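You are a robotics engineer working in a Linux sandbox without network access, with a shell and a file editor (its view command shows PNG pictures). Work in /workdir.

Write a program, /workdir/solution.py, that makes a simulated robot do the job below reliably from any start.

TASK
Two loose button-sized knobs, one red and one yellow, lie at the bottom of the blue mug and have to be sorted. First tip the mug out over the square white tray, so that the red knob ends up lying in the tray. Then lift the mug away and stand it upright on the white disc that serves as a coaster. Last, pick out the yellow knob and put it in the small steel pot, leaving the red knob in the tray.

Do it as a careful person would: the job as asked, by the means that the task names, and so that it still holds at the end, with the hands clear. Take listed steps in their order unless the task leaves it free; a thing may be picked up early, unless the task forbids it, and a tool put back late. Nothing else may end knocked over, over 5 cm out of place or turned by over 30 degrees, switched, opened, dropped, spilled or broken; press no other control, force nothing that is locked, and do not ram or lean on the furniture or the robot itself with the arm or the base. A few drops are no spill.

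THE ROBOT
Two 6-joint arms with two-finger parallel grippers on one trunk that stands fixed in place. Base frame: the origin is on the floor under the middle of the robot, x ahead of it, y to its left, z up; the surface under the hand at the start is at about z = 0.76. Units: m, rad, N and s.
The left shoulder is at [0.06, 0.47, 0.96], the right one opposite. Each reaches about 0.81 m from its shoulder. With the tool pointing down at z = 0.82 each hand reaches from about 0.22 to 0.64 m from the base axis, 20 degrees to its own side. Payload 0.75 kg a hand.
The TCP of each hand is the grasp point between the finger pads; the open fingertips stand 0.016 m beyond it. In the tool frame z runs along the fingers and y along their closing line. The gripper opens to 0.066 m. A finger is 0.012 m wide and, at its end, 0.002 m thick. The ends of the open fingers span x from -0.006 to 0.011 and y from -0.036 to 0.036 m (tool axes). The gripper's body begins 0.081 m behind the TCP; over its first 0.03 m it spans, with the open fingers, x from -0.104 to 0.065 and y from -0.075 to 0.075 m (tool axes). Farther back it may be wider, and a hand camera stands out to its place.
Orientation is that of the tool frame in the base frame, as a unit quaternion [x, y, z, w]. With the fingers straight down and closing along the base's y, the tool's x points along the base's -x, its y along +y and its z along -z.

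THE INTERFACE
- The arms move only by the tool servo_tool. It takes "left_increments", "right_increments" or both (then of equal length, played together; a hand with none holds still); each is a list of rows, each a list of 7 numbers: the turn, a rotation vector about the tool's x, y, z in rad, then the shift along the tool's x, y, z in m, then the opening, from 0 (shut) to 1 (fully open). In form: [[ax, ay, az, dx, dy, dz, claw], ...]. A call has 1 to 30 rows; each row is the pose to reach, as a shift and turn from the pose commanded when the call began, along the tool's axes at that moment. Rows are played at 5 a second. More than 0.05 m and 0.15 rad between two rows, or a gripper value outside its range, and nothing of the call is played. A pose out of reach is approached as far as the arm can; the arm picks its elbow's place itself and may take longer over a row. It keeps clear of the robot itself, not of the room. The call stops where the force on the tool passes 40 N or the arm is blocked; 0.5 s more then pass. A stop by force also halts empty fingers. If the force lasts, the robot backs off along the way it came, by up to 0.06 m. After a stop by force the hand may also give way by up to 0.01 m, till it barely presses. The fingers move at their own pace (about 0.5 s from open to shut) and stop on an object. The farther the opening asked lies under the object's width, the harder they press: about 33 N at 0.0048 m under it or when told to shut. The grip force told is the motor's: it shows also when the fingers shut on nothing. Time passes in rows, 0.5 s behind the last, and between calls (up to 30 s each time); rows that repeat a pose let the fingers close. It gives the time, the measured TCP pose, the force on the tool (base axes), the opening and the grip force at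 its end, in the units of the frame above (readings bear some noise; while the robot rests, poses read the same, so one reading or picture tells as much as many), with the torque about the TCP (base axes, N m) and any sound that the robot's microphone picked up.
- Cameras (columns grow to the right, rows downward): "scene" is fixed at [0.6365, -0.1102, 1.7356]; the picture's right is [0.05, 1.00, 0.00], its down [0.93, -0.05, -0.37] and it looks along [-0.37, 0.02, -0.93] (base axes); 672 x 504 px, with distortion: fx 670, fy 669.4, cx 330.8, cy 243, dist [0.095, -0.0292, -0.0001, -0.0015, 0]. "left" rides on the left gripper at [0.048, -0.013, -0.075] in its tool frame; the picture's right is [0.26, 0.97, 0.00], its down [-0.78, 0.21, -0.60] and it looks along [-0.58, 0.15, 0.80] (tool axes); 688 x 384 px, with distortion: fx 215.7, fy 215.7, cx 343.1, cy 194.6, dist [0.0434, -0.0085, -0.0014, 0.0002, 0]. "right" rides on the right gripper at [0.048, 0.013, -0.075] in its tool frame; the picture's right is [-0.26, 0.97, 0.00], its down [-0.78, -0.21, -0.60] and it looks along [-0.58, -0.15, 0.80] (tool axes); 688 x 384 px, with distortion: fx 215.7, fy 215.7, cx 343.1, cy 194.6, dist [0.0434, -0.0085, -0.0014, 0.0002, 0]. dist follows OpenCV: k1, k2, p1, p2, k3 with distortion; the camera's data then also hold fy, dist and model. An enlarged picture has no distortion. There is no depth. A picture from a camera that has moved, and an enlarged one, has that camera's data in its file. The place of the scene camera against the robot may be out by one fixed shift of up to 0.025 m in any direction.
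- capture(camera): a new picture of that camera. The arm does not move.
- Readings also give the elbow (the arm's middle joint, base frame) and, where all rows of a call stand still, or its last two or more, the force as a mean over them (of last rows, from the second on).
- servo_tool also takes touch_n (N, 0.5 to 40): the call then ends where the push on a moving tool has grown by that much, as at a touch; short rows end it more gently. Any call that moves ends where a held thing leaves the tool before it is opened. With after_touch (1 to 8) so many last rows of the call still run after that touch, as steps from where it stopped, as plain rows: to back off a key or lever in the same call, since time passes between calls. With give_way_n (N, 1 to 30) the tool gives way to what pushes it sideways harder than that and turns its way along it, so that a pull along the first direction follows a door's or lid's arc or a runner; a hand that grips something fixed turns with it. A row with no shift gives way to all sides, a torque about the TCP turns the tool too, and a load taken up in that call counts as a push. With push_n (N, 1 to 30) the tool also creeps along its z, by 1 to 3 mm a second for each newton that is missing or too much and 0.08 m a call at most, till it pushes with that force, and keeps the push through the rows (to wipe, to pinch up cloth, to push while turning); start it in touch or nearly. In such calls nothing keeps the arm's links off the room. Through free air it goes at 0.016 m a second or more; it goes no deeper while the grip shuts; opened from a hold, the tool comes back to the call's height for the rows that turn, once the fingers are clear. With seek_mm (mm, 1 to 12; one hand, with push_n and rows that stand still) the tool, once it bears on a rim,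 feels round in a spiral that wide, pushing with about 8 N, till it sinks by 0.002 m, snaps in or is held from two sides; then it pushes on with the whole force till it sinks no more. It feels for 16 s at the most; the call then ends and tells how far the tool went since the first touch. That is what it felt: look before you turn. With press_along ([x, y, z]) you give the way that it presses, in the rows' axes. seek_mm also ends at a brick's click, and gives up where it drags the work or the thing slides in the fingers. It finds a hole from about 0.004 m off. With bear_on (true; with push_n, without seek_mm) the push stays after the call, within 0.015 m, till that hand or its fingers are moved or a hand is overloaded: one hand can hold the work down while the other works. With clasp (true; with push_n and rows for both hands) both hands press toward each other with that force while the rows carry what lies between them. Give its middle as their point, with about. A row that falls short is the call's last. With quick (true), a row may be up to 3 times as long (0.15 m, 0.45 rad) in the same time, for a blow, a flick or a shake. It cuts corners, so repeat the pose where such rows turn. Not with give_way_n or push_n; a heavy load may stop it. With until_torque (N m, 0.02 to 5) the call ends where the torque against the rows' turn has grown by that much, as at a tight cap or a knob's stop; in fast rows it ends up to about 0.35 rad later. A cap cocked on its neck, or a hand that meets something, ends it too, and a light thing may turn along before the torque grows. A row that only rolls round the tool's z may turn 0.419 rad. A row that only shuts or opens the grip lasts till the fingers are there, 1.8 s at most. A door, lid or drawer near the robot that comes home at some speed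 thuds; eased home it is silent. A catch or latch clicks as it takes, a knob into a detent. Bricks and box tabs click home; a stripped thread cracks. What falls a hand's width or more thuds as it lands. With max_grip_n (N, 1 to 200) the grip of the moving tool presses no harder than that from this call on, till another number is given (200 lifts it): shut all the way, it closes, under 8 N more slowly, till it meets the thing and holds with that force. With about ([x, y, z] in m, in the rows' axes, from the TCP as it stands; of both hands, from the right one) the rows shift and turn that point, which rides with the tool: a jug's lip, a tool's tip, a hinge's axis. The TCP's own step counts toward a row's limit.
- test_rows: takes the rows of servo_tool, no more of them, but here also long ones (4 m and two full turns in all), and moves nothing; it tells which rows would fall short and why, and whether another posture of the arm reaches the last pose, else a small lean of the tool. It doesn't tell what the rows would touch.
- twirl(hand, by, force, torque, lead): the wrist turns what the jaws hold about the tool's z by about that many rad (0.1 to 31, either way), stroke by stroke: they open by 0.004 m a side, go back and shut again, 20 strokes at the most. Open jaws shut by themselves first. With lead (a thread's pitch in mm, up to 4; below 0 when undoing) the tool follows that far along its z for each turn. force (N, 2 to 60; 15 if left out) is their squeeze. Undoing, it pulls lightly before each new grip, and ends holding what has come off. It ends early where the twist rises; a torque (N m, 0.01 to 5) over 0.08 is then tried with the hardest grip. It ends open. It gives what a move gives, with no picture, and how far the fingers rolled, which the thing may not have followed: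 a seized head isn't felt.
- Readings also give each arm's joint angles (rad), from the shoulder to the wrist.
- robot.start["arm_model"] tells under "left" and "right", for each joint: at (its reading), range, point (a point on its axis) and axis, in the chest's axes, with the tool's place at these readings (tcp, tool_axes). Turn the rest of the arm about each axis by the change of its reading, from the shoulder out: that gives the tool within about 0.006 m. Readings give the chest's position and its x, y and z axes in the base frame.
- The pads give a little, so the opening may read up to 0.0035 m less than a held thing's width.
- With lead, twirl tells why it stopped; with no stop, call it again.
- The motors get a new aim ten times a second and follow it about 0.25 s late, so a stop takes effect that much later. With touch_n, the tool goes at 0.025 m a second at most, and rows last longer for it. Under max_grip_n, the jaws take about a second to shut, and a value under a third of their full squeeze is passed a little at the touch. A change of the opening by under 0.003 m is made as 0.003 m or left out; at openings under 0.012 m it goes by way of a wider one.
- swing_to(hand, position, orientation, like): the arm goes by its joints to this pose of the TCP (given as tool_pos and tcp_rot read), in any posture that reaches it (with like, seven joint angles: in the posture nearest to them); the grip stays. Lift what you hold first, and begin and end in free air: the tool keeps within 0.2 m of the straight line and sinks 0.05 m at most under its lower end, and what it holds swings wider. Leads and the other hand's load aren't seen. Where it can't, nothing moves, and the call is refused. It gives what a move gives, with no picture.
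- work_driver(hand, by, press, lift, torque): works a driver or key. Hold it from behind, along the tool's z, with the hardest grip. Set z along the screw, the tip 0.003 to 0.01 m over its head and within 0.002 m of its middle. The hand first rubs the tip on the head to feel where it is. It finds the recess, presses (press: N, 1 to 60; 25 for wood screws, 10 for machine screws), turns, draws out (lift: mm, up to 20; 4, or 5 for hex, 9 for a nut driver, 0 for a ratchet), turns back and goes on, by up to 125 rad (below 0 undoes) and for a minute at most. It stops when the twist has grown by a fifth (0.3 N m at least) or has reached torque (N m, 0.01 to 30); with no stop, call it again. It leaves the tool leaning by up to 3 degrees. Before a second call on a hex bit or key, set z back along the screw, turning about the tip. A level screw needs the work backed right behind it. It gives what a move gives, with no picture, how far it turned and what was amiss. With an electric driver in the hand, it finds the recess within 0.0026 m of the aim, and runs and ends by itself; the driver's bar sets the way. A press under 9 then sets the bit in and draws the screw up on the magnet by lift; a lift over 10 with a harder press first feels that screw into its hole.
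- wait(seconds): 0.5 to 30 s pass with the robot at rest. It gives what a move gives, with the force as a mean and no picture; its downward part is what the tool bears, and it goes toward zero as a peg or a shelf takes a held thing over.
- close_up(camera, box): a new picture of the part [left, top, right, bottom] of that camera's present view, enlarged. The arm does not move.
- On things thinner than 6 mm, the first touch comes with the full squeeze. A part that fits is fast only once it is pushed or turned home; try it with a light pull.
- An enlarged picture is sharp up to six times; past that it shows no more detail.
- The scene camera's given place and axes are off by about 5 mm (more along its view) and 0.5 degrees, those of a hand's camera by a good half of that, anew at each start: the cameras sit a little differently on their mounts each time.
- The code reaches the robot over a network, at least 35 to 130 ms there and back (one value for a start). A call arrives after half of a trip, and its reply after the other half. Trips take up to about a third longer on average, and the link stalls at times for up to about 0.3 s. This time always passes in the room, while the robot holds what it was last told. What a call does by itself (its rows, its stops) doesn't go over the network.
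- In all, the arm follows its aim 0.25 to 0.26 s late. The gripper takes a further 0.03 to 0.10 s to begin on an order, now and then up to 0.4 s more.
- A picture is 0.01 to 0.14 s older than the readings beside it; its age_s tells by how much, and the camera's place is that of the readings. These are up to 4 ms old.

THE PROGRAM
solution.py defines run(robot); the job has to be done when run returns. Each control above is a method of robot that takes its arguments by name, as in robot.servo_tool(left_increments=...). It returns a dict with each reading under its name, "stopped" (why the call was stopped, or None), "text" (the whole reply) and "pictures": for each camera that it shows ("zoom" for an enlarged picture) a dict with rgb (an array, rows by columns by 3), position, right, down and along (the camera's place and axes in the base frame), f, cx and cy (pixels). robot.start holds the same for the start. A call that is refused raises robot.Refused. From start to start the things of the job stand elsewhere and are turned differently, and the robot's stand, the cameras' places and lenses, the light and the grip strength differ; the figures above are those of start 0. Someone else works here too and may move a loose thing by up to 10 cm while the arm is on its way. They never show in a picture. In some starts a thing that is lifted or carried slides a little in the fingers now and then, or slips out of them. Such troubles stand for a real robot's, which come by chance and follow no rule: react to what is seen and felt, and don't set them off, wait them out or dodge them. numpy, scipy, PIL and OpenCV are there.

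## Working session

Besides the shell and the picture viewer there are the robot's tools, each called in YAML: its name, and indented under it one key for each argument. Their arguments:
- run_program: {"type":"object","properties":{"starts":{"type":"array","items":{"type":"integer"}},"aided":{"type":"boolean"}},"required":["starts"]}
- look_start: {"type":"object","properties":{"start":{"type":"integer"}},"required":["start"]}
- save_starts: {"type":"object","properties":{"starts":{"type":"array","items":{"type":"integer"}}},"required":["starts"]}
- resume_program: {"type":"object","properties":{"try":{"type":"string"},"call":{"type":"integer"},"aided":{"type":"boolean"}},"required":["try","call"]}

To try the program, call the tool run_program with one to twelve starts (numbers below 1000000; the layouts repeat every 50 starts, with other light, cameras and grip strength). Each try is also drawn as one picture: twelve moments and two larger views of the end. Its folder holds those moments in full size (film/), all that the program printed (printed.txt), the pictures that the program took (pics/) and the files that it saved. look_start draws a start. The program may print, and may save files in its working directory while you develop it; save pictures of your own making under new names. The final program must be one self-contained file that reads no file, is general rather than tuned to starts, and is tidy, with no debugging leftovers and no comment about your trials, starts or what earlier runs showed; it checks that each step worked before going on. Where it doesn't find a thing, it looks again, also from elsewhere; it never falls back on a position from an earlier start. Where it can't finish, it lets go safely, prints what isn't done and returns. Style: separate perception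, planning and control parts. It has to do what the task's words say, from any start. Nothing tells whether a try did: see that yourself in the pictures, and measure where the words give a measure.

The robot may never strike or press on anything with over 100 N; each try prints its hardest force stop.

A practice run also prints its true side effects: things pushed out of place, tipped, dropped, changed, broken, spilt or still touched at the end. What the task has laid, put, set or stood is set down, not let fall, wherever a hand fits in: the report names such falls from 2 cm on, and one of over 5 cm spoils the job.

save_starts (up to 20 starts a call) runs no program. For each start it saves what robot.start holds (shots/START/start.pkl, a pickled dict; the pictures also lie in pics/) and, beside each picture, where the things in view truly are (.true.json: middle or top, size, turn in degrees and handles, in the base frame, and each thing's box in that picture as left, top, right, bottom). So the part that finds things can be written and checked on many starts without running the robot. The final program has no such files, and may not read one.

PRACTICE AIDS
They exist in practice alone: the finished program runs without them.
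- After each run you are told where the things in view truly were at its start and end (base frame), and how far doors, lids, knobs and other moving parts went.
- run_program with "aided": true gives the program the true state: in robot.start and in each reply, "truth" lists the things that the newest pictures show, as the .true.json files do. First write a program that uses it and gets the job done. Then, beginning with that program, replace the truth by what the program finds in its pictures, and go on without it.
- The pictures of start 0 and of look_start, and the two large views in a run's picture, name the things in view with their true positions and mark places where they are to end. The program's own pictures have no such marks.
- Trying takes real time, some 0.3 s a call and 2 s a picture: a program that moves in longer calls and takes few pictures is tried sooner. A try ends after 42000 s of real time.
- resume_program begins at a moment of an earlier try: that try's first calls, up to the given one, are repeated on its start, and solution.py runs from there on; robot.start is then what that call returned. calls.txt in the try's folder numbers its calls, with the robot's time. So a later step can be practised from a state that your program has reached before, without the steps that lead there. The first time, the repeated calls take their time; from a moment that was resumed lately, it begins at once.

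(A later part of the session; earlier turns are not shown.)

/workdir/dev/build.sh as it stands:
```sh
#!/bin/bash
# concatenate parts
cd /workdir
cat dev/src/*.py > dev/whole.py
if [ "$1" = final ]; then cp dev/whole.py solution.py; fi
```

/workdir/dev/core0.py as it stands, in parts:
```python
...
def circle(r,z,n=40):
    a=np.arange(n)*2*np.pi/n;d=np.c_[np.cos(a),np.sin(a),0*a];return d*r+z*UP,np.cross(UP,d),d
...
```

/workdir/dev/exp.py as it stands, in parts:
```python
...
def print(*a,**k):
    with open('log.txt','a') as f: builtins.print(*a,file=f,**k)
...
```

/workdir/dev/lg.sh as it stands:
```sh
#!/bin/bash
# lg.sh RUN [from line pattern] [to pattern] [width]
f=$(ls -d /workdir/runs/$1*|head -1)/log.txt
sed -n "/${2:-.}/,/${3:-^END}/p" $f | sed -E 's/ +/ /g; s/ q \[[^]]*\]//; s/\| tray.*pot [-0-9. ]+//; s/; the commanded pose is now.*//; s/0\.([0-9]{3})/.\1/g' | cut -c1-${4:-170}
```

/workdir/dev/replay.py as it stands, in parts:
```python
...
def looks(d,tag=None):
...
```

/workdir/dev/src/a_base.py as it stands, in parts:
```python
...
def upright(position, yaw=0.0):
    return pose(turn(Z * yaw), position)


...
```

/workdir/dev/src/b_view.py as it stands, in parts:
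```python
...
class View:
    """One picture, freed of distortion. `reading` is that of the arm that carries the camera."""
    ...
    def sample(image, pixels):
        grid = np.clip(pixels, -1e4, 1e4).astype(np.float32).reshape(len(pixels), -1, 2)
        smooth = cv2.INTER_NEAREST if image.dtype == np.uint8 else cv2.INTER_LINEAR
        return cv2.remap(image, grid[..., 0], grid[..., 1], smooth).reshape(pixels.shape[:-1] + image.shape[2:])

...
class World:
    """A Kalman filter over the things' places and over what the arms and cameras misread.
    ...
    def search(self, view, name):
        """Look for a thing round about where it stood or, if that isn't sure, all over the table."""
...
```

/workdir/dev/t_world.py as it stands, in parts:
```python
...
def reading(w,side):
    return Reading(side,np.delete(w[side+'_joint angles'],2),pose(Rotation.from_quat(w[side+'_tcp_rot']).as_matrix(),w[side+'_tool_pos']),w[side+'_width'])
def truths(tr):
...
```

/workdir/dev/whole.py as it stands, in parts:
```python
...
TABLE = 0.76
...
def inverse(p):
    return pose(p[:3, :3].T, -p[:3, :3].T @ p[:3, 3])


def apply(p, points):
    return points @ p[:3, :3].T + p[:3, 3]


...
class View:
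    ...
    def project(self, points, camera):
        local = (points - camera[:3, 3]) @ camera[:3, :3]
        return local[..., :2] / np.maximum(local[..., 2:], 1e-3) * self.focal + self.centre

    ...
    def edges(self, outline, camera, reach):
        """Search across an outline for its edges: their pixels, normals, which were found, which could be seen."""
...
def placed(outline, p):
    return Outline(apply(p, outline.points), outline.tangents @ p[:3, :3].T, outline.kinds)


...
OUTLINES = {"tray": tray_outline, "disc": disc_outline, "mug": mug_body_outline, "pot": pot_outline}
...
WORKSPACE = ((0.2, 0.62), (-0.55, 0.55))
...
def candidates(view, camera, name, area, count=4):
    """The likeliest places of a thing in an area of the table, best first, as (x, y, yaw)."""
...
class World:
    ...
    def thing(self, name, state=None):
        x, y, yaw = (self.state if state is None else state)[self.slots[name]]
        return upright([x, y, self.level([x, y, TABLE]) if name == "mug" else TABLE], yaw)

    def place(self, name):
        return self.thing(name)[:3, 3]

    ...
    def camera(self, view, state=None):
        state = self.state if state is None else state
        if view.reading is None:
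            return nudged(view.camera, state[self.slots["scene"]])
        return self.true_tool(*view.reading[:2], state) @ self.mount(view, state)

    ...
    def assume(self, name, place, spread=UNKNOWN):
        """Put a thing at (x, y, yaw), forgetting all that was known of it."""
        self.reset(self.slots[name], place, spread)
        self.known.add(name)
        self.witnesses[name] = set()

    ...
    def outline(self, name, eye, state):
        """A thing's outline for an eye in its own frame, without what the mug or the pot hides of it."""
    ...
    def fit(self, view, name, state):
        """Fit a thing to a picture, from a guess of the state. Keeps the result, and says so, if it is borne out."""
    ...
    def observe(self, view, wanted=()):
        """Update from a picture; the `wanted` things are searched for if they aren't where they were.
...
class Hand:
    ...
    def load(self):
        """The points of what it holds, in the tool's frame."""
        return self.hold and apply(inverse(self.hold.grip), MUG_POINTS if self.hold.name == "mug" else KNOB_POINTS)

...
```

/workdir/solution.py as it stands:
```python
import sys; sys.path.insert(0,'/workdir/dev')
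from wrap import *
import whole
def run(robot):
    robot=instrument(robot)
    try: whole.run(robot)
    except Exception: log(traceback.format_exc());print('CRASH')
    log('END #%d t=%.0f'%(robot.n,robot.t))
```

```bash
cd /workdir && dev/lg.sh 020_start4 . ^END 190 | head -150; ls runs/020_start4 runs/020_start4/film
```

```text
> survey #0 t=0.0
 l follow #1 at [0.23 0.32 1.17] err [-5.1 4.3 3.5] 1.2° w 66.0 F 15
 r follow #2 at [ 0.23 -0.32 1.17] err [-0.4 -0.4 3. ] 0.9° w 66.0 F 7
 look #3 scene ['tray', 'disc', 'mug', 'pot'] -> disc,handle,mug,pot,tray mug 1.7 -22.5 3.1° | mug .367 -.353 .807 t0 y-4 | knob .338 -.351 .775 t0 y-3 | knob .360 -.353 .775 t0 y-3
 look #4 right ['tray', 'disc', 'mug', 'pot'] -> disc,handle,mug,pot,tray mug 5.1 -11.9 0.9° | mug .367 -.353 .807 t0 y-4 | knob .360 -.353 .775 t0 y-3
 look #5 left ['pot'] -> disc,mug,tray mug 4.1 -7.1 1.0° | mug .367 -.353 .807 t0 y-4 | knob .360 -.353 .775 t0 y-3
 r follow #6 at [ 0.26 -0.2 1.12] err [-2.9 0.5 7.6] 1.3° w 66.0 F 16
 look #7 right ['pot'] -> handle,mug,pot,tray mug 5.8 -7.0 1.0° | mug .367 -.353 .807 t0 y-4 | knob .360 -.353 .775 t0 y-3
 l follow #8 at [0.26 0.2 1.12] err [-0.5 4.3 7.7] 1.5° w 66.0 F 18
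 look #9 left ['pot'] -> disc,tray mug 5.4 -6.6 1.0° | mug .367 -.353 .807 t0 y-4 | knob .360 -.353 .775 t0 y-3
 look #10 scene ['pot'] -> disc,handle,mug,pot,tray mug 5.7 -5.7 1.2° | mug .367 -.353 .807 t0 y-4 | knob .360 -.353 .775 t0 y-3
 r follow #11 at [ 0.3 -0.36 1.08] err [ 0. -1.8 6. ] 1.0° w 66.0 F 13
 look #12 right ['pot'] -> handle,mug,tray mug 7.8 -6.3 1.1° | mug .367 -.353 .807 t0 y-4 | knob .338 -.351 .775 t0 y-3 | knob .360 -.353 .775 t0 y-3
 l follow #13 at [0.3 0.36 1.08] err [ 0.5 -0.2 1.9] 1.6° w 66.0 F 14
 look #14 left ['pot'] -> disc mug 7.1 -5.6 1.2° | mug .367 -.353 .807 t0 y-4 | knob .338 -.351 .775 t0 y-3 | knob .360 -.353 .775 t0 y-3
 look #15 scene ['pot'] -> handle,mug,pot,tray mug 6.9 -5.3 1.3° | mug .367 -.353 .807 t0 y-4 | knob .338 -.351 .775 t0 y-3 | knob .360 -.353 .775 t0 y-3
 r follow #16 at [ 0.22 -0.25 1.2 ] err [-2.3 -1.8 5.7] 1.4° w 66.0 F 16
 look #17 right ['pot'] -> handle,mug,tray mug 6.8 -5.6 1.2° | mug .367 -.353 .807 t0 y-4 | knob .360 -.353 .775 t0 y-3
 l follow #18 at [0.22 0.25 1.2 ] err [-2.8 6.1 5.3] 1.8° w 66.0 F 18
 look #19 left ['pot'] -> disc,tray mug 6.7 -5.5 1.2° | mug .367 -.353 .807 t0 y-4 | knob .360 -.353 .775 t0 y-3
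 look #20 scene ['pot'] -> handle,mug,pot,tray mug 6.6 -5.1 1.3° | mug .367 -.353 .807 t0 y-4 | knob .360 -.353 .775 t0 y-3
> tip_mug #20 t=27.3
> hold_mug #20 t=27.3
> take_mug #20 t=27.3 right
> locate #20 t=27.3 right mug
 l follow #21 at [0.23 0.32 1.17] err [-2.1 4.1 3.2] 1.3° w 66.0 F 17
 r follow #22 at [ .375 -.349 1.018] err [-0.2 -0.1 8.6] 1.1° w 66.0 F 8
 look #23 right ['mug'] -> handle,mug mug 7.1 -5.1 0.7° | mug .367 -.353 .807 t0 y-4 | knob .338 -.351 .775 t0 y-3 | knob .360 -.353 .775 t0 y-3
> close_in #23 t=34.6 right
 r follow #24 at [ .319 -.355 0.91 ] err [ 2.1 -0. 4.4] 1.0° w 34.0 F 14
 r settle x1 #25 at [ .319 -.355 0.91 ] err [1.2 0.6 1.9] 0.6° w 34.0 F 3
 look #26 right [] -> disc,handle,mug,tray mug 8.9 -5.1 0.2° | mug .367 -.353 .807 t0 y-4 | knob .338 -.351 .775 t0 y-3 | knob .360 -.353 .775 t0 y-3
 r follow #27 at [ .321 -.354 .885] err [2.1 0.6 2.6] 0.6° w 34.0 F 7
 look #28 right [] -> disc,handle,mug,tray mug 10.0 -4.7 -0.2° | mug .367 -.353 .807 t0 y-4 | knob .338 -.351 .775 t0 y-3 | knob .360 -.353 .775 t0 y-3
 r follow #29 at [ .322 -.354 .885] err [ 1.1 -0.3 0.5] 0.5° w 34.0 F 6
 r follow #30 at [ .322 -.354 .835] err [3.7 1.1 4. ] 0.7° w 34.0 F 8
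 r settle x1 #31 at [ .322 -.354 .835] err [0.7 0.1 1.1] 0.2° w 34.0 F 7
 grip .000 -> .0044
 r follow #33 at [ .322 -.354 .865] err [2.6 1.8 0.8] 0.5° w 4.0 F 13
> confirm #33 t=49.0 tray
 look #34 scene ['tray'] -> pot,tray | mug .371 -.362 .836 t3 y-15 | knob .343 -.356 .803 t3 y-15 | knob .365 -.361 .803 t3 y-15
> stand_mug #34 t=49.0 right
> check_hold #34 t=49.0 right
 held #35 depth 18.8 turn [ 0.7 -1.5 -7.6] | mug .371 -.362 .836 t3 y-15 | knob .365 -.361 .804 t3 y-15
 r follow #37 at [ .286 -0.04 .869] err [ 1.1 -1.8 -2.5] 0.7° w 3.6 F 19
> confirm #37 t=57.2 tray
 look #38 scene ['tray'] -> pot,tray | mug .328 -.013 .832 t4 y25 | knob .322 -.016 .800 t4 y26
> check_hold #38 t=57.2 right
 held #39 depth 12.7 turn [ 0.1 -0.7 1.3] | mug .328 -.013 .832 t4 y25 | knob .322 -.016 .800 t4 y26
 r follow #40 at [ .286 -.041 0.87 ] err [ 1.7 -0.3 -0.7] 0.7° w 3.6 F 22
 r follow #41 at [ .285 -0.04 .855] err [ 2.1 0.3 -1.6] 0.6° w 3.6 F 5
 r follow #42 at [ .285 -.039 .837] err [4.4 2.6 8.7] 1.0° w 3.6 F 20
> leave_mug #43 t=62.6 right
 grip .034 -> .0336
 r follow #45 at [ .288 -0.04 .911] err [ 1. 0.2 -2. ] 0.7° w 33.6 F 9
> take_mug #45 t=66.7 left
> locate #45 t=66.7 left mug
 r follow #46 at [ 0.23 -0.32 1.17] err [-1.1 3.2 -1.9] 0.4° w 65.6 F 9
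 l follow #47 at [.309 .012 1.02 ] err [-1.5 0.1 12. ] 1.7° w 66.0 F 28
 look #48 left ['mug'] -> handle,mug,tray mug 7.7 -1.8 -0.3° | mug .331 -.008 .811 t0 y24 | knob .303 -.019 .779 t0 y25 | knob .323 -.009 .779 t0 y25
> close_in #48 t=76.4 left
 l follow #49 at [ .285 -.023 .913] err [2.3 3. 9.9] 0.6° w 34.0 F 19
 l settle x2 #51 at [ .285 -.023 .913] err [ 0.4 -1.5 2.9] 0.8° w 34.0 F 7
 look #52 left [] -> handle,mug,tray mug 8.0 -1.2 0.1° | mug .331 -.008 .811 t0 y24 | knob .303 -.019 .779 t0 y25 | knob .323 -.009 .779 t0 y25
 l follow #53 at [ .286 -.023 .888] err [-1.7 -2.5 1.5] 0.7° w 34.0 F 10
 look #54 left [] -> handle,mug,tray mug 8.2 -1.2 0.8° | mug .331 -.008 .811 t0 y24 | knob .303 -.019 .779 t0 y25 | knob .323 -.009 .779 t0 y25
 l follow #55 at [ .286 -.023 .888] err [-1.4 -2.7 1.4] 0.7° w 34.0 F 27
 l settle x2 #57 at [ .286 -.023 .888] err [-0.5 -0.4 -1.3] 0.2° w 34.0 F 4
 l follow #58 at [ .286 -.023 .838] err [ 0.9 -0.1 2.4] 0.3° w 34.0 F 9
 grip .000 -> .0048
 l follow #60 at [ .286 -.023 .868] err [1.4 0.2 0.3] 0.4° w 4.8 F 13
> confirm #60 t=91.4 tray
 look #61 scene ['tray'] -> pot,tray | mug .330 -.002 .839 t1 y29 | knob .304 -.016 .807 t1 y31 | knob .322 -.003 .806 t1 y31
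> check_hold #61 t=91.4 left
 held #62 depth 17.5 turn [-0.5 -0.4 4.5] | mug .330 -.002 .839 t1 y29 | knob .322 -.003 .807 t1 y31
 l follow #63 at [ .288 -.021 .895] err [ 0.6 -2.3 3.4] 0.6° w 4.8 F 12
> confirm #63 t=97.5 tray
 look #64 scene ['tray'] -> pot,tray | mug .279 .033 .868 t2 y105 | knob .278 .025 .836 t2 y107
 l follow #66 at [ .354 -.114 .899] err [-1. -1.2 -2.6] 0.8° w 4.4 F 19
 !! #67 t=114.5 None ['the left forearm leant on something, up to 21 N']
 l follow #67 at [ .354 -.094 .892] err [ 1.6 -6.8 28.8] 2.9° w 4.0 F 20
 !! #68 t=115.9 stopped in row 5 (left hand): the arm was blocked
 l follow #68 FAILED at [ .354 -.083 .918] err [ 0.3 -9.3 -17.7] 5.7° w 4.0 F 5
PRINT #68 t=116 Trying again: the left arm can't get there.
> recover #68 t=115.9
> tip_mug #68 t=115.9
> hold_mug #68 t=115.9
> confirm #68 t=115.9 tray
 look #69 scene ['tray'] -> pot | mug .345 -.139 .862 t112 y-115 | knob .405 -.041 .773 t97 y-167 | knob .400 .011 .772 t0 y-148
 look #70 right ['tray'] -> tray | mug .345 -.139 .861 t112 y-115 | knob .405 -.041 .773 t97 y-167 | knob .400 .011 .772 t0 y-148
> check_hold #70 t=115.9 left
 held #71 None | mug .345 -.139 .861 t112 y-115 | knob .405 -.041 .773 t97 y-167 | knob .400 .011 .772 t0 y-148
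 l follow #73 at [.353 .095 .865] err [ 2.1 -5. 16. ] 2.5° w 3.6 F 6
> confirm #73 t=127.0 tray
 look #74 scene ['tray'] -> pot,tray | mug .348 .145 .842 t4 y97 | knob .405 -.041 .773 t97 y-167 | knob .400 .011 .772 t0 y-148
 l follow #76 at [ .354 -.114 .899] err [ 3.4 -2.3 17.8] 1.4° w 3.6 F 19
 l settle x2 #78 at [ .354 -.114 .899] err [-0.6 -1.4 1.8] 0.6° w 3.6 F 4
 l follow #79 at [ .354 -.095 .892] err [-0.5 -1.3 3.4] 0.4° w 3.6 F 20
 l follow #80 at [ .354 -.084 .918] err [-1. 0.3 -0.8] 0.2° w 3.6 F 5
> rest_mug #81 t=149.9
 l follow #84 at [.353 .095 0.88 ] err [-3.1 0.9 1.8] 0.9° w 3.6 F 7
> hold_mug #84 t=164.3
> confirm #84 t=164.3 disc
 look #85 scene ['disc'] -> pot,tray | mug .339 .152 .835 t3 y97 | knob .405 -.041 .773 t97 y-167 | knob .400 .011 .772 t0 y-148
 look #86 right ['disc'] -> tray | mug .339 .152 .835 t3 y97 | knob .405 -.041 .773 t97 y-167 | knob .400 .011 .772 t0 y-148
> stand_mug #86 t=164.3 left
> check_hold #86 t=164.3 left
 held #87 depth -0.2 turn [-0.3 -1. 0.3] | mug .339 .152 .834 t3 y97 | knob .405 -.041 .773 t97 y-167 | knob .400 .011 .772 t0 y-148
 l follow #88 at [0.46 .179 .886] err [-4.4 -0.7 0.1] 1.4° w 3.6 F 22
> confirm #88 t=168.7 disc
 look #89 scene ['disc'] -> pot,tray | mug .407 .216 .839 t2 y142 | knob .405 -.041 .773 t97 y-167 | knob .400 .011 .772 t0 y-148
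 look #90 left ['disc'] -> | mug .407 .216 .839 t2 y142 | knob .405 -.041 .773 t97 y-167 | knob .400 .011 .772 t0 y-148
> check_hold #90 t=168.7 left
 held #91 depth -0.1 turn [ 0.2 -0.5 -1. ] | mug .407 .216 .839 t2 y142 | knob .405 -.041 .773 t97 y-167 | knob .400 .011 .772 t0 y-148
 l follow #92 at [.459 0.18 .881] err [-3.5 -0.5 -0.2] 1.6° w 3.6 F 6
 l settle x1 #93 at [.459 0.18 .881] err [-1.3 -0.6 -1.3] 0.6° w 3.6 F 22
 l follow #94 at [.459 0.18 .866] err [-1.8 -0. -1. ] 0.3° w 3.6 F 6
 l follow #95 at [0.46 .181 .848] err [-0.3 -2. 7.8] 0.7° w 3.6 F 10
> leave_mug #96 t=175.3 left
 grip .034 -> .0336
 l follow #98 at [.457 .177 .921] err [-0.8 0.5 -1.9] 0.6° w 33.6 F 9
> locate #98 t=178.5 left mug
 l follow #99 at [.451 .191 1.019] err [-1.2 1.2 -0.6] 0.6° w 66.0 F 30
 look #100 left ['mug'] -> handle,mug mug 5.7 -0.5 -0.2° | mug .410 .216 .809 t0 y144 | knob .405 -.041 .773 t97 y-167 | knob .400 .011 .772 t0 y-148
> confirm #100 t=181.9 disc
 look #101 left ['disc'] -> handle,mug mug 5.8 -0.4 -0.3° | mug .410 .216 .809 t0 y144 | knob .405 -.041 .773 t97 y-167 | knob .400 .011 .772 t0 y-148
 look #102 scene ['disc'] -> handle,mug,tray mug 5.1 -3.1 0.1° | mug .410 .216 .809 t0 y144 | knob .405 -.041 .773 t97 y-167 | knob .400 .011 .772 t0 y-148
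> sort_knobs #102 t=181.9
> count_knobs #102 t=181.9
 l follow #103 at [0.23 0.32 1.17] err [-0.4 6.4 -1.9] 0.4° w 66.0 F 12
> confirm #103 t=187.1 tray
 look #104 scene ['tray'] -> handle,mug,tray mug 5.1 -3.0 0.5° | mug .410 .216 .809 t0 y144 | knob .405 -.041 .773 t97 y-167 | knob .400 .011 .772 t0 y-148
 look #105 right [] -> tray mug 5.1 -3.0 0.5° | mug .410 .216 .809 t0 y144 | knob .405 -.041 .773 t97 y-167 | knob .400 .011 .772 t0 y-148
 knobs #106 right -> [.404 .009 .772] t96 y277 [ 0.41 -.042 .772] t96 y-140 | knob .405 -.041 .773 t97 y-167 | knob .400 .011 .772 t0 y-148
 look #107 left [] -> mug,tray mug 5.1 -1.9 0.5° | mug .410 .216 .809 t0 y144 | knob .405 -.041 .773 t97 y-167 | knob .400 .011 .772 t0 y-148
 knobs #108 left -> [.407 0.01 .771] t0 y277 [ .411 -.041 .772] t96 y0 | knob .405 -.041 .773 t97 y-167 | knob .400 .011 .772 t0 y-148
 look #109 scene [] -> handle,mug,tray mug 5.1 -2.5 1.0° | mug .410 .216 .809 t0 y144 | knob .405 -.041 .773 t97 y-167 | knob .400 .011 .772 t0 y-148
 knobs #110 scene -> [ .411 -.033 .772] t96 y-9 | knob .405 -.041 .773 t97 y-167 | knob .400 .011 .772 t0 y-148
> pot_knob #110 t=187.1
> take_knob #110 t=187.1 left
> hover #110 t=187.1 left
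 l follow #111 at [.407 0.01 .827] err [-1. 0.2 1.9] 0.3° w 34.0 F 33
 l settle x1 #112 at [.407 0.01 .827] err [-0.3 -0.7 1.2] 0.2° w 34.0 F 32
 look #113 left [] -> mug 5.1 -2.5 1.0° | mug .410 .216 .809 t0 y144 | knob .405 -.041 .773 t97 y-167 | knob .400 .011 .772 t0 y-148
 knobs #114 left -> [.406 .009 .771] t0 y213 | knob .405 -.041 .773 t97 y-167 | knob .400 .011 .772 t0 y-148
 l follow #115 at [.406 .009 .812] err [-0.7 0.3 -0. ] 0.3° w 34.0 F 10
 l follow #116 at [.406 .009 .782] err [-0.9 0.6 0.7] 0.2° w 34.0 F 7
 grip .000 -> .0174
 l follow #118 at [.406 .009 .817] err [-1. 0.7 0.7] 0.3° w 17.4 F 9
 look #119 scene [] -> handle,mug,tray mug 5.1 -2.6 1.3° | mug .410 .216 .809 t0 y144 | knob .405 -.041 .773 t97 y-167 | knob .399 .011 .807 t0 y-148
runs/020_start4:
calls.txt
film
film.png
log.txt
looks.pkl
pics
printed.txt
solution.py

runs/020_start4/film:
00_0s.png
01_21s.png
02_35s.png
03_56s.png
04_80s.png
05_98s.png
06_114s.png
07_134s.png
08_169s.png
09_189s.png
10_213s.png
11_237s.png
```

View /workdir/runs/020_start4/film.png

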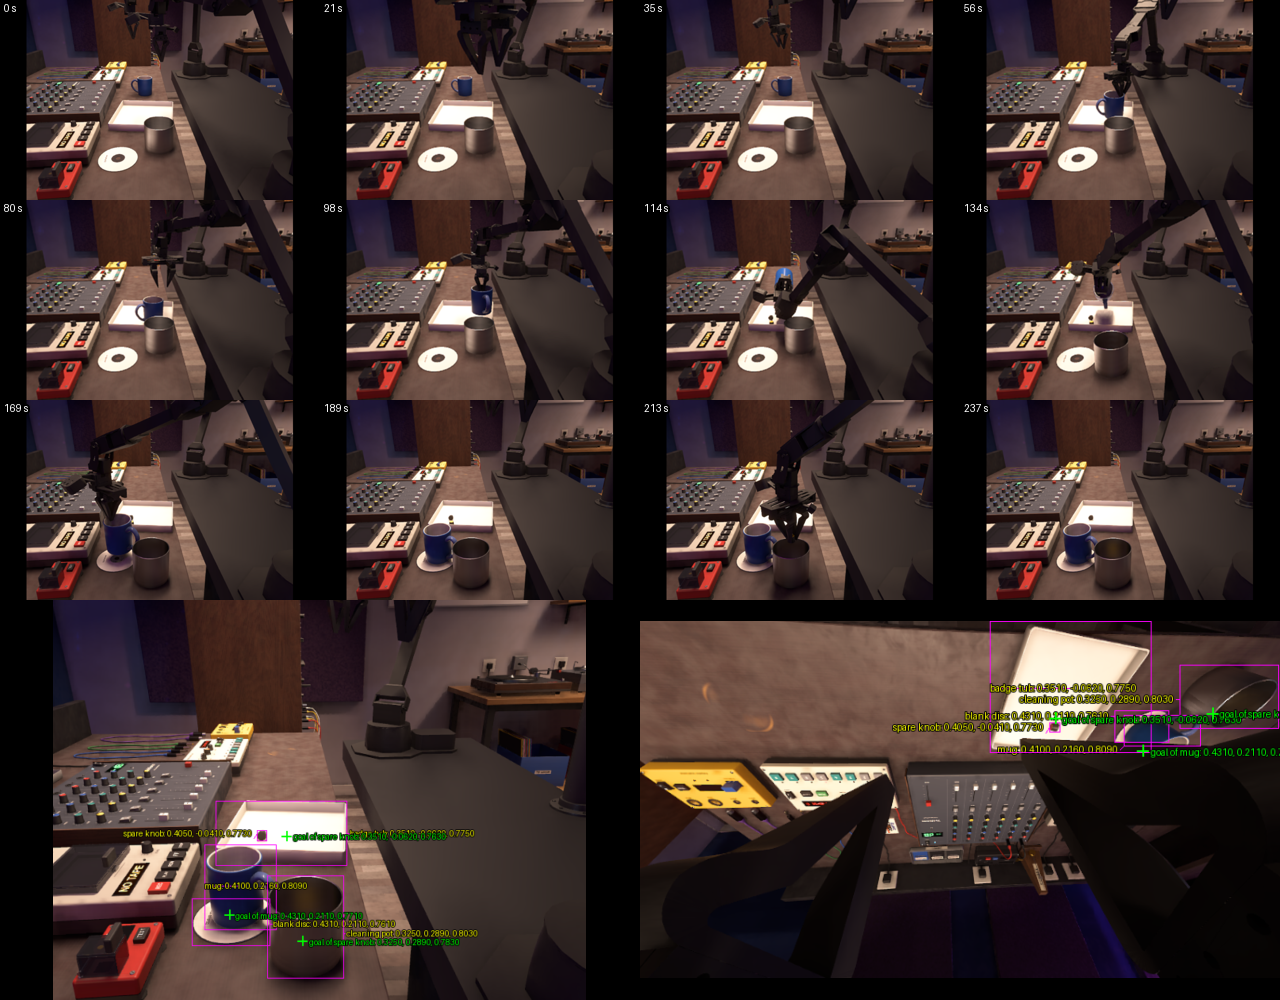

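```bash
cd /workdir && grep -n "look #" runs/020_start4/log.txt | sed -E 's/ +/ /g' | cut -c1-150 | awk 'NR%3==1' | head -20; sed -n 1,60p dev/replay.py
```

```text
4: look #3 scene ['tray', 'disc', 'mug', 'pot'] -> disc,handle,mug,pot,tray | tray 0.7 -25.4 -0.4° disc 1.0 -24.0 pot 107.8 149.3 mug 1.7 -22.5 3.1° |
8: look #7 right ['pot'] -> handle,mug,pot,tray | tray 3.9 -6.6 -0.2° disc 2.7 -6.1 pot 83.8 -24.3 mug 5.8 -7.0 1.0° | mug 0.367 -0.353 0.807 t0 y-4 |
13: look #12 right ['pot'] -> handle,mug,tray | tray 5.3 -5.7 -0.1° disc 3.9 -5.0 pot 109.9 169.0 mug 7.8 -6.3 1.1° | mug 0.367 -0.353 0.807 t0 y-4 | 
18: look #17 right ['pot'] -> handle,mug,tray | tray 3.6 -5.8 0.1° disc 2.4 -3.8 pot 108.5 169.4 mug 6.8 -5.6 1.2° | mug 0.367 -0.353 0.807 t0 y-4 | k
28: look #23 right ['mug'] -> handle,mug | tray 4.0 -6.2 -0.0° disc 2.7 -5.3 pot 108.9 169.1 mug 7.1 -5.1 0.7° | mug 0.367 -0.353 0.807 t0 y-4 | knob 
41: look #34 scene ['tray'] -> pot,tray | tray 5.8 -4.4 0.0° disc 4.4 -4.8 pot 110.2 170.6 | mug 0.371 -0.362 0.836 t3 y-15 | knob 0.343 -0.356 0.803 
64: look #52 left [] -> handle,mug,tray | tray 7.6 -1.9 0.0° disc 6.0 -3.3 pot 111.9 172.1 mug 8.0 -1.2 0.1° | mug 0.331 -0.008 0.811 t0 y24 | knob 0.
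78: look #64 scene ['tray'] -> pot,tray | tray 7.6 -2.8 -0.2° disc 6.4 -3.4 pot 112.3 171.9 | mug 0.279 0.033 0.868 t2 y105 | knob 0.278 0.025 0.836 t
95: look #74 scene ['tray'] -> pot,tray | tray 7.2 -3.2 -0.0° disc 2.5 -4.4 pot 87.4 75.3 | mug 0.348 0.145 0.842 t4 y97 | knob 0.405 -0.041 0.773 t97
111: look #89 scene ['disc'] -> pot,tray | tray 6.9 -3.1 -0.1° disc 2.4 -4.5 pot 85.9 37.0 | mug 0.407 0.216 0.839 t2 y142 | knob 0.405 -0.041 0.773 t
126: look #101 left ['disc'] -> handle,mug | tray 7.1 -3.0 -0.1° disc 2.6 -4.2 pot 86.1 37.1 mug 5.8 -0.4 -0.3° | mug 0.410 0.216 0.809 t0 y144 | knob
133: look #105 right [] -> tray | tray 7.0 -1.9 0.1° disc 1.6 -3.3 pot 85.0 38.2 mug 5.1 -3.0 0.5° | mug 0.410 0.216 0.809 t0 y144 | knob 0.405 -0.041
144: look #113 left [] -> | tray 6.9 -1.7 0.0° disc 1.7 -3.0 pot 84.9 38.5 mug 5.1 -2.5 1.0° | mug 0.410 0.216 0.809 t0 y144 | knob 0.405 -0.041 0.773
155: look #123 left ['pot'] -> | tray 6.7 -2.5 -0.1° disc 1.6 -3.0 pot 3.7 -0.4 mug 5.1 -2.6 1.5° | mug 0.410 0.216 0.809 t0 y144 | knob 0.405 -0.041 
167: look #132 right [] -> tray | tray 6.8 -1.9 0.0° disc 1.6 -3.0 pot 5.5 -1.8 mug 5.1 -2.6 1.8° | mug 0.410 0.216 0.809 t0 y144 | knob 0.405 -0.041 
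176: look #139 left ['pot'] -> handle,mug,pot | tray 6.9 -1.7 -0.0° disc 1.9 -3.0 pot 4.4 -2.4 mug 5.5 -1.4 0.6° | mug 0.410 0.216 0.809 t0 y144 | kno
"""load the looks recorded by wrap.py"""
import sys,pickle,glob; sys.path.insert(0,'/workdir/dev')
from whole import *
from t_world import truths,err,draw
def looks(d,tag=None):
    with open(d+'/looks.pkl','rb') as f:
        while True:
            try: r=pickle.load(f)
            except EOFError: return
            if tag and r['tag']!=tag: continue
            pic=dict(r['picture']);pic['rgb']=cv2.imdecode(pic['rgb'],1)
            v=View(pic,r['reading'] and Reading(*r['reading']));v.clear=cv2.imdecode(r['clear'],0)
            W=World();w=dict(r['world'])
            if 'swell' in w['slots']:
                k=np.concatenate([w['slots'][n] for n in W.slots]);w.update(slots=W.slots,state=w['state'][k],covariance=w['covariance'][np.ix_(k,k)])
            W.__dict__.update(w);W.knobs=[Knob(*k) for k in W.knobs];r['W']=W;r['v']=v;r['raw']=pic['rgb']
            yield r
if __name__=='__main__':
    d=glob.glob('/workdir/runs/%s*'%sys.argv[1])[0];ns=[int(a) for a in sys.argv[2:]];ims=[]
    for r in looks(d,'look'):
        if ns and r['n'] not in ns: continue
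        seen=r['W'].observe(r['v'],r['wanted']);print(r['n'],r['v'].reading.side if r['v'].reading else 'scene',sorted(seen),err(r['W'],truths(r['truth'] or [])))
        ims.append(cv2.resize(draw(r['W'],r['v'],seen),(688,440)) if r['v'].reading is None else cv2.copyMakeBorder(cv2.resize(draw(r['W'],r['v'],seen),(688,384)),0,56,0,0,0))
    while len(ims)%2: ims.append(ims[0]*0)
    cv2.imwrite('/tmp/m.png',np.vstack([np.hstack(ims[i:i+2]) for i in range(0,len(ims),2)])[...,::-1])
```

```bash
cd /workdir && python dev/replay.py 020_start4 3 5 7 9 10 14 && cat dev/t_world.py | head -70
```

```text
3 scene ['disc', 'handle', 'mug', 'pot', 'tray']  tray   0.7 -25.4  -0.4° disc   1.0 -24.0 pot 107.8 149.3 mug   1.7 -22.5   3.1°
5 left ['disc', 'mug', 'tray']  tray   2.3  -7.5  -0.2° disc   1.4  -6.9 pot  81.3 -42.3 mug   4.1  -7.1   1.0°
7 right ['handle', 'mug', 'pot', 'tray']  tray   3.9  -6.6  -0.2° disc   2.7  -6.1 pot  83.8 -24.3 mug   5.8  -7.0   1.0°
9 left ['disc', 'tray']  tray   3.4  -6.2  -0.2° disc   2.3  -5.9 pot  83.3 -23.9 mug   5.4  -6.6   1.0°
10 scene ['disc', 'handle', 'mug', 'pot', 'tray']  tray   3.3  -6.5  -0.2° disc   2.4  -5.2 pot 108.5 168.7 mug   5.7  -5.7   1.2°
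14 left ['disc']  tray   4.3  -4.9  -0.0° disc   2.5  -3.7 pot 108.5 170.0 mug   7.1  -5.6   1.2°
import sys,pickle,time; sys.path.insert(0,'/workdir/dev')
from whole import *
np.set_printoptions(precision=4,suppress=True,linewidth=200)
def reading(w,side):
    return Reading(side,np.delete(w[side+'_joint angles'],2),pose(Rotation.from_quat(w[side+'_tcp_rot']).as_matrix(),w[side+'_tool_pos']),w[side+'_width'])
def truths(tr):
    o={}
    for t in tr:
        if 'centre' not in t: continue
        n={'mug':'mug','badge tub':'tray','blank disc':'disc','cleaning pot':'pot'}.get(t['name'])
        if n:
            c=np.array(t['centre'][:2]);y=np.radians(t['yaw'])
            if n=='mug': c=c-0.019*heading(y)[:2]
            o[n]=np.r_[c,y]
    return o
def draw(W,v,seen):
    im=np.ascontiguousarray((v.rgb*(0.6+0.4*v.clear[...,None])).astype(np.uint8));cam=W.camera(v)
    for n in W.known:
        o=placed(W.outline(n,apply(inverse(W.thing(n)),cam[:3,3]),W.state),W.thing(n))
        for p in v.project(o.points,cam):
            if np.abs(p).max()<3000: cv2.circle(im,tuple(int(a) for a in p*16),16,(0,255,0) if n in seen else (255,0,0),-1,cv2.LINE_AA,4)
    return im
def err(W,T):
    s=''
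    for n in('tray','disc','pot','mug'):
        if n in W.known and n in T:
            e=W.state[W.slots[n]]-T[n];a=wrap(e[2]) if n=='mug' else wrap(4*e[2])/4 if n=='tray' else 0
            s+=' %s %5.1f %5.1f'%(n,e[0]*1e3,e[1]*1e3)+(' %5.1f°'%np.degrees(a) if n in('mug','tray') else '')
    return s
if __name__=='__main__':
  for d in sys.argv[1:]:
    log=pickle.load(open(d+'/log.pkl','rb'));T={}
    for s,w,c in log: T={**truths(c['truth']),**T}
    W=World();ims=[];print(d)
    for s,w,c in log:
        t0=time.time();v=View(c['pictures'][s],None if s=='scene' else reading(w,s))
        seen=W.observe(v,[n for n in OUTLINES if n not in W.known])
        print('  %5s %.1fs %-28s'%(s,time.time()-t0,','.join(sorted(seen))),err(W,T))
        ims.append(cv2.resize(draw(W,v,seen),(688,440)))
    while len(ims)%3: ims.append(ims[0]*0)
    cv2.imwrite('/tmp/w_%s.png'%d.split('/')[-1],np.vstack([np.hstack(ims[i:i+3]) for i in range(0,len(ims),3)])[...,::-1])
```

View /tmp/m.png

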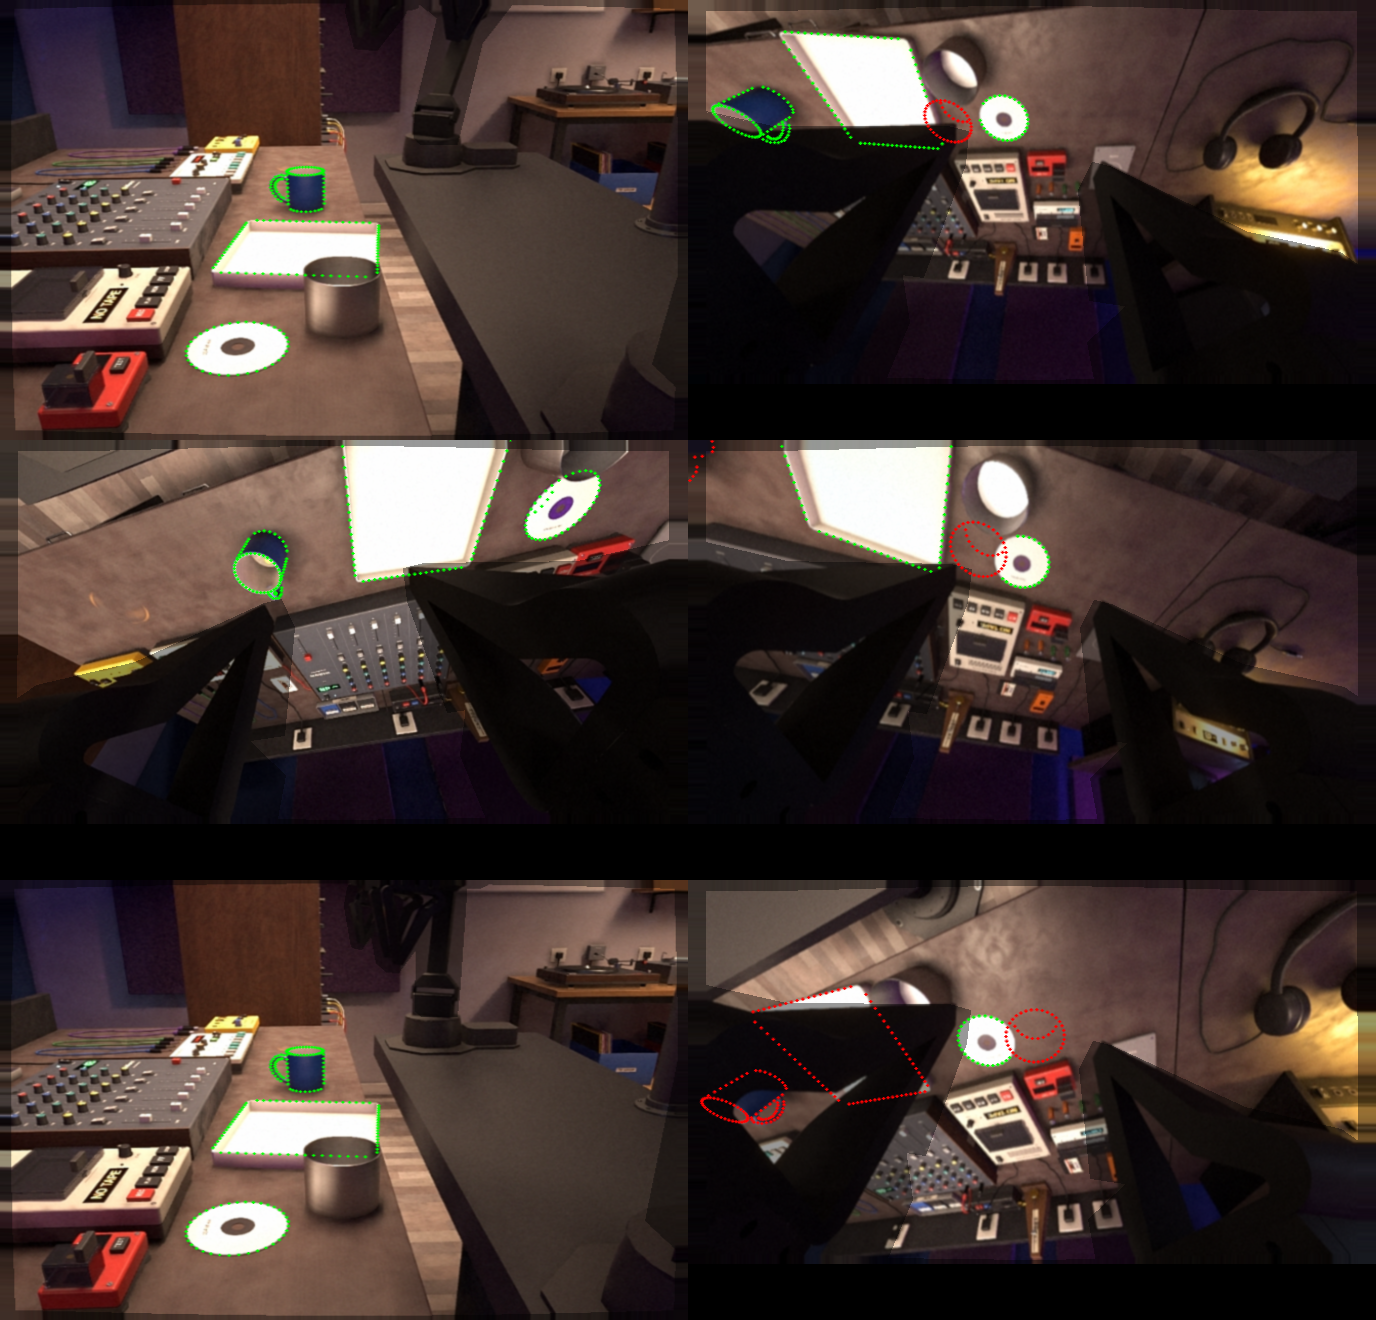

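```bash
cd /workdir && cat > /tmp/t_pot.py <<'E'
import sys; sys.path.insert(0,'/workdir/dev')
from replay import *
import whole
d=glob.glob('/workdir/runs/020_start4')[0]
ims=[]
for r in looks(d,'look'):
    if r['n'] not in (5,9,10,19): continue
    W,v=r['W'],r['v'];W.known.discard('pot');W.observe(v)
    T=truths(r['truth']);print(r['n'],T.get('pot'))
    cam=W.camera(v)
    c=candidates(v,cam,'pot',WORKSPACE,8);print(np.array(c)[:,:2].round(3).tolist())
    tr=copy.deepcopy(W);tr.assume('pot',[.301+.003,.151-.006,0]);ok=tr.fit(v,'pot',tr.state);print(' true fit',ok,tr.place('pot'))
    o=placed(tr.outline('pot',apply(inverse(tr.thing('pot')),cam[:3,3]),tr.state),tr.thing('pot'))
    px,n,found,vis=v.edges(o,cam,5);print(' found',found.sum(),'vis',vis.sum(),len(found))
    p0=v.project(o.points,cam);c0=p0.mean(0).astype(int);S=5;R=60
    x0,y0=max(c0[0]-R,0),max(c0[1]-R,0)
    im=cv2.resize(v.rgb[y0:y0+2*R,x0:x0+2*R].astype(np.uint8),None,fx=S,fy=S,interpolation=cv2.INTER_CUBIC)
    for a,b,f in zip(p0,px,found):
        cv2.circle(im,tuple(((a-[x0,y0]+.5)*S).astype(int)),2,(255,0,0),-1)
        if f: cv2.circle(im,tuple(((b-[x0,y0]+.5)*S).astype(int)),2,(0,255,0),-1)
    ims.append(im)
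cv2.imwrite('/tmp/m.png',np.vstack([np.hstack(ims[:2]),np.hstack(ims[2:])])[...,::-1])
E
python /tmp/t_pot.py
```

```text
5 [0.301 0.151 1.501]
[[0.674, 0.311], [0.521, 0.197], [0.635, 0.182], [0.536, 0.161], [0.38, 0.23], [0.635, 0.122], [0.302, 0.143], [0.569, 0.188]]
 true fit True [0.3028 0.1441 0.76  ]
 found 46 vis 46 46
9 [0.301 0.151 1.501]
[[0.674, 0.272], [0.521, 0.185], [0.626, 0.179], [0.38, 0.203], [0.305, 0.143], [0.575, 0.272], [0.572, 0.179], [0.662, 0.353]]
 true fit True [0.3037 0.1443 0.76  ]
 found 46 vis 49 49
10 [0.301 0.151 1.501]
[[0.407, 0.32], [0.302, 0.146], [0.605, -0.55], [0.359, -0.406], [0.674, -0.37], [0.62, -0.418], [0.548, 0.167], [0.554, -0.55]]
 true fit True [0.3033 0.1466 0.76  ]
 found 36 vis 36 36
19 [0.301 0.151 1.501]
[[0.677, 0.299], [0.674, 0.35], [0.521, 0.119], [0.38, 0.212], [0.521, 0.194], [0.578, 0.275], [0.533, 0.302], [0.554, 0.44]]
 true fit True [0.3034 0.1455 0.76  ]
 found 17 vis 18 47
```

View /tmp/m.png

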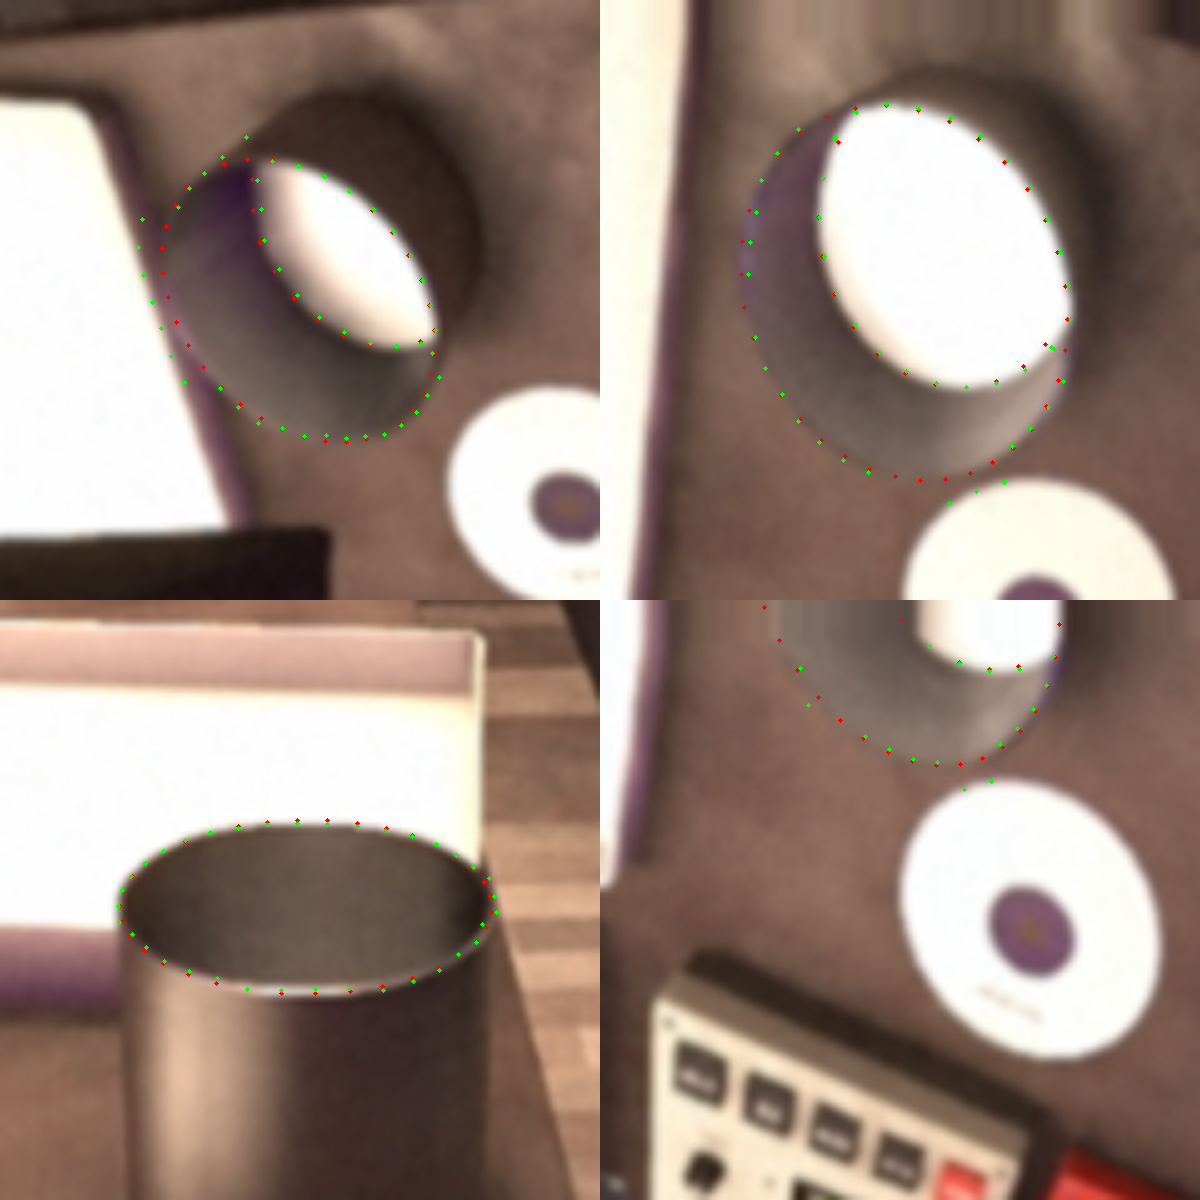

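```bash
cd /workdir && cat > /tmp/rng.py <<'E'
import sys,json,glob; sys.path.insert(0,'/workdir/dev')
from t_world import *
R={}
for s in range(20):
    T={}
    for f in glob.glob('/workdir/shots/%d/pics/*.true.json'%s):
        j=json.load(open(f)); T.update(truths(j if isinstance(j,list) else j.get('things',j)))
    for n,p in T.items(): R.setdefault(n,[]).append(p[:2])
for n,p in R.items(): p=np.array(p);print(n,len(p),p.min(0),p.max(0))
E
python /tmp/rng.py; cat dev/t_scene.py; nproc
```

```text
mug 20 [ 0.3304 -0.3824] [ 0.5059 -0.1736]
tray 20 [ 0.334 -0.13 ] [0.42 0.06]
disc 20 [0.415 0.12 ] [0.48 0.27]
pot 20 [0.265 0.147] [0.366 0.389]
import sys,pickle,time,json,glob; sys.path.insert(0,'/workdir/dev')
from t_world import *
ims=[]
for k in range(20):
    st=pickle.load(open(f'shots/{k}/start.pkl','rb'))
    T={}
    for f in glob.glob(f'shots/{k}/**/*.true.json',recursive=True):
        j=json.load(open(f)); T.update(truths(j if isinstance(j,list) else j['things']))
    W=World();v=View(st['pictures']['scene']);seen=W.observe(v,list(OUTLINES))
    print(k,'%-28s'%','.join(sorted(seen)),err(W,T))
    if 'mug' in T:
        p=v.project(np.r_[T['mug'][:2],0.81],v.camera).astype(int);im=np.pad(draw(W,v,seen),((80,80),(80,80),(0,0)))
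        c=im[p[1]+10:p[1]+150,p[0]+10:p[0]+150]
        if c.shape[:2]==(140,140): ims.append(cv2.resize(c,(350,350),interpolation=cv2.INTER_CUBIC))
while len(ims)%5: ims.append(ims[0]*0)
cv2.imwrite('/tmp/m.png',np.vstack([np.hstack(ims[i:i+5]) for i in range(0,len(ims),5)])[...,::-1])
2
```

```bash
cd /workdir && cat > dev/t_cand.py <<'E'
"""rank of the true thing among the candidates, over recorded survey looks"""
import sys; sys.path.insert(0,'/workdir/dev')
from replay import *
name=sys.argv[1];tally=Counter()
def cases():
    for d in sorted(sum([glob.glob('/workdir/runs/%s*'%a) for a in sys.argv[2:]],[])):
        for r in looks(d,'look'):
            if r['n']>10: break
            yield d[-10:]+'#%d'%r['n'],r['W'],r['v'],truths(r['truth'] or [])
    import json
    for k in range(20):
        st=pickle.load(open(f'/workdir/shots/{k}/start.pkl','rb'));T={}
        for f in glob.glob(f'/workdir/shots/{k}/**/*scene.true.json',recursive=True):
            j=json.load(open(f)); T.update(truths(j if isinstance(j,list) else j['things']))
        yield 'shot%d'%k,World(),View(st['pictures']['scene']),T
for tag,W,v,T in cases():
    if name not in T: continue
    W.known.discard(name);W.witnesses[name]=set();W.observe(v,[n for n in OUTLINES if n!=name and n not in W.known])
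    cam=W.camera(v);o=placed(OUTLINES[name](cam[:3,3]-np.r_[T[name][:2],TABLE]),upright(np.r_[T[name][:2],TABLE]))
    vis=v.sample(v.clear,v.project(o.points,cam)[:,None]).mean()
    ok=W.search(v,name);good=ok and np.hypot(*(W.place(name)[:2]-T[name][:2]))<0.04
    res='good' if good else 'FALSE' if ok else 'missed' if vis>.6 else 'hidden'
    tally[res]+=1
    if res in('FALSE','missed'): print(tag,v.reading.side if v.reading else 'scene',res,'vis %.2f'%vis,W.place(name)[:2].round(2) if ok else '')
print(tally)
E
dev/build.sh; time python dev/t_cand.py pot 017 020
```

```text
017_start0#4 right missed vis 0.67 
017_start0#5 left FALSE vis 1.00 [0.57 0.12]
017_start2#5 left missed vis 1.00 
017_start4#3 scene FALSE vis 1.00 [0.41 0.3 ]
017_start4#4 right FALSE vis 1.00 [0.38 0.1 ]
017_start4#5 left missed vis 1.00 
017_start4#7 right FALSE vis 0.34 [0.39 0.13]
017_start4#10 scene FALSE vis 1.00 [0.41 0.32]
017_start6#5 left missed vis 1.00 
017_start6#9 left missed vis 1.00 
020_start2#5 left FALSE vis 1.00 [0.67 0.26]
020_start3#7 right FALSE vis 0.00 [0.39 0.16]
020_start3#9 left missed vis 0.80 
020_start4#3 scene FALSE vis 1.00 [0.41 0.3 ]
020_start4#4 right FALSE vis 1.00 [0.38 0.1 ]
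020_start4#5 left missed vis 1.00 
020_start4#7 right FALSE vis 0.34 [0.38 0.13]
020_start4#9 left missed vis 1.00 
020_start4#10 scene FALSE vis 1.00 [0.41 0.32]
020_start5#9 left missed vis 0.92 
020_start6#5 left missed vis 1.00 
020_start7#5 left missed vis 1.00 
020_start7#7 right FALSE vis 0.00 [0.39 0.1 ]
020_start8#5 left FALSE vis 1.00 [0.53 0.24]
020_start8#7 right FALSE vis 0.11 [0.39 0.13]
020_start9#4 right missed vis 1.00 
shot8 scene missed vis 1.00 
shot10 scene missed vis 1.00 
shot12 scene missed vis 1.00 
shot14 scene missed vis 1.00 
shot15 scene missed vis 1.00 
Counter({'good': 63, 'missed': 17, 'FALSE': 14, 'hidden': 10})
real	2m25.052s
user	2m39.742s
sys	0m1.819s
```

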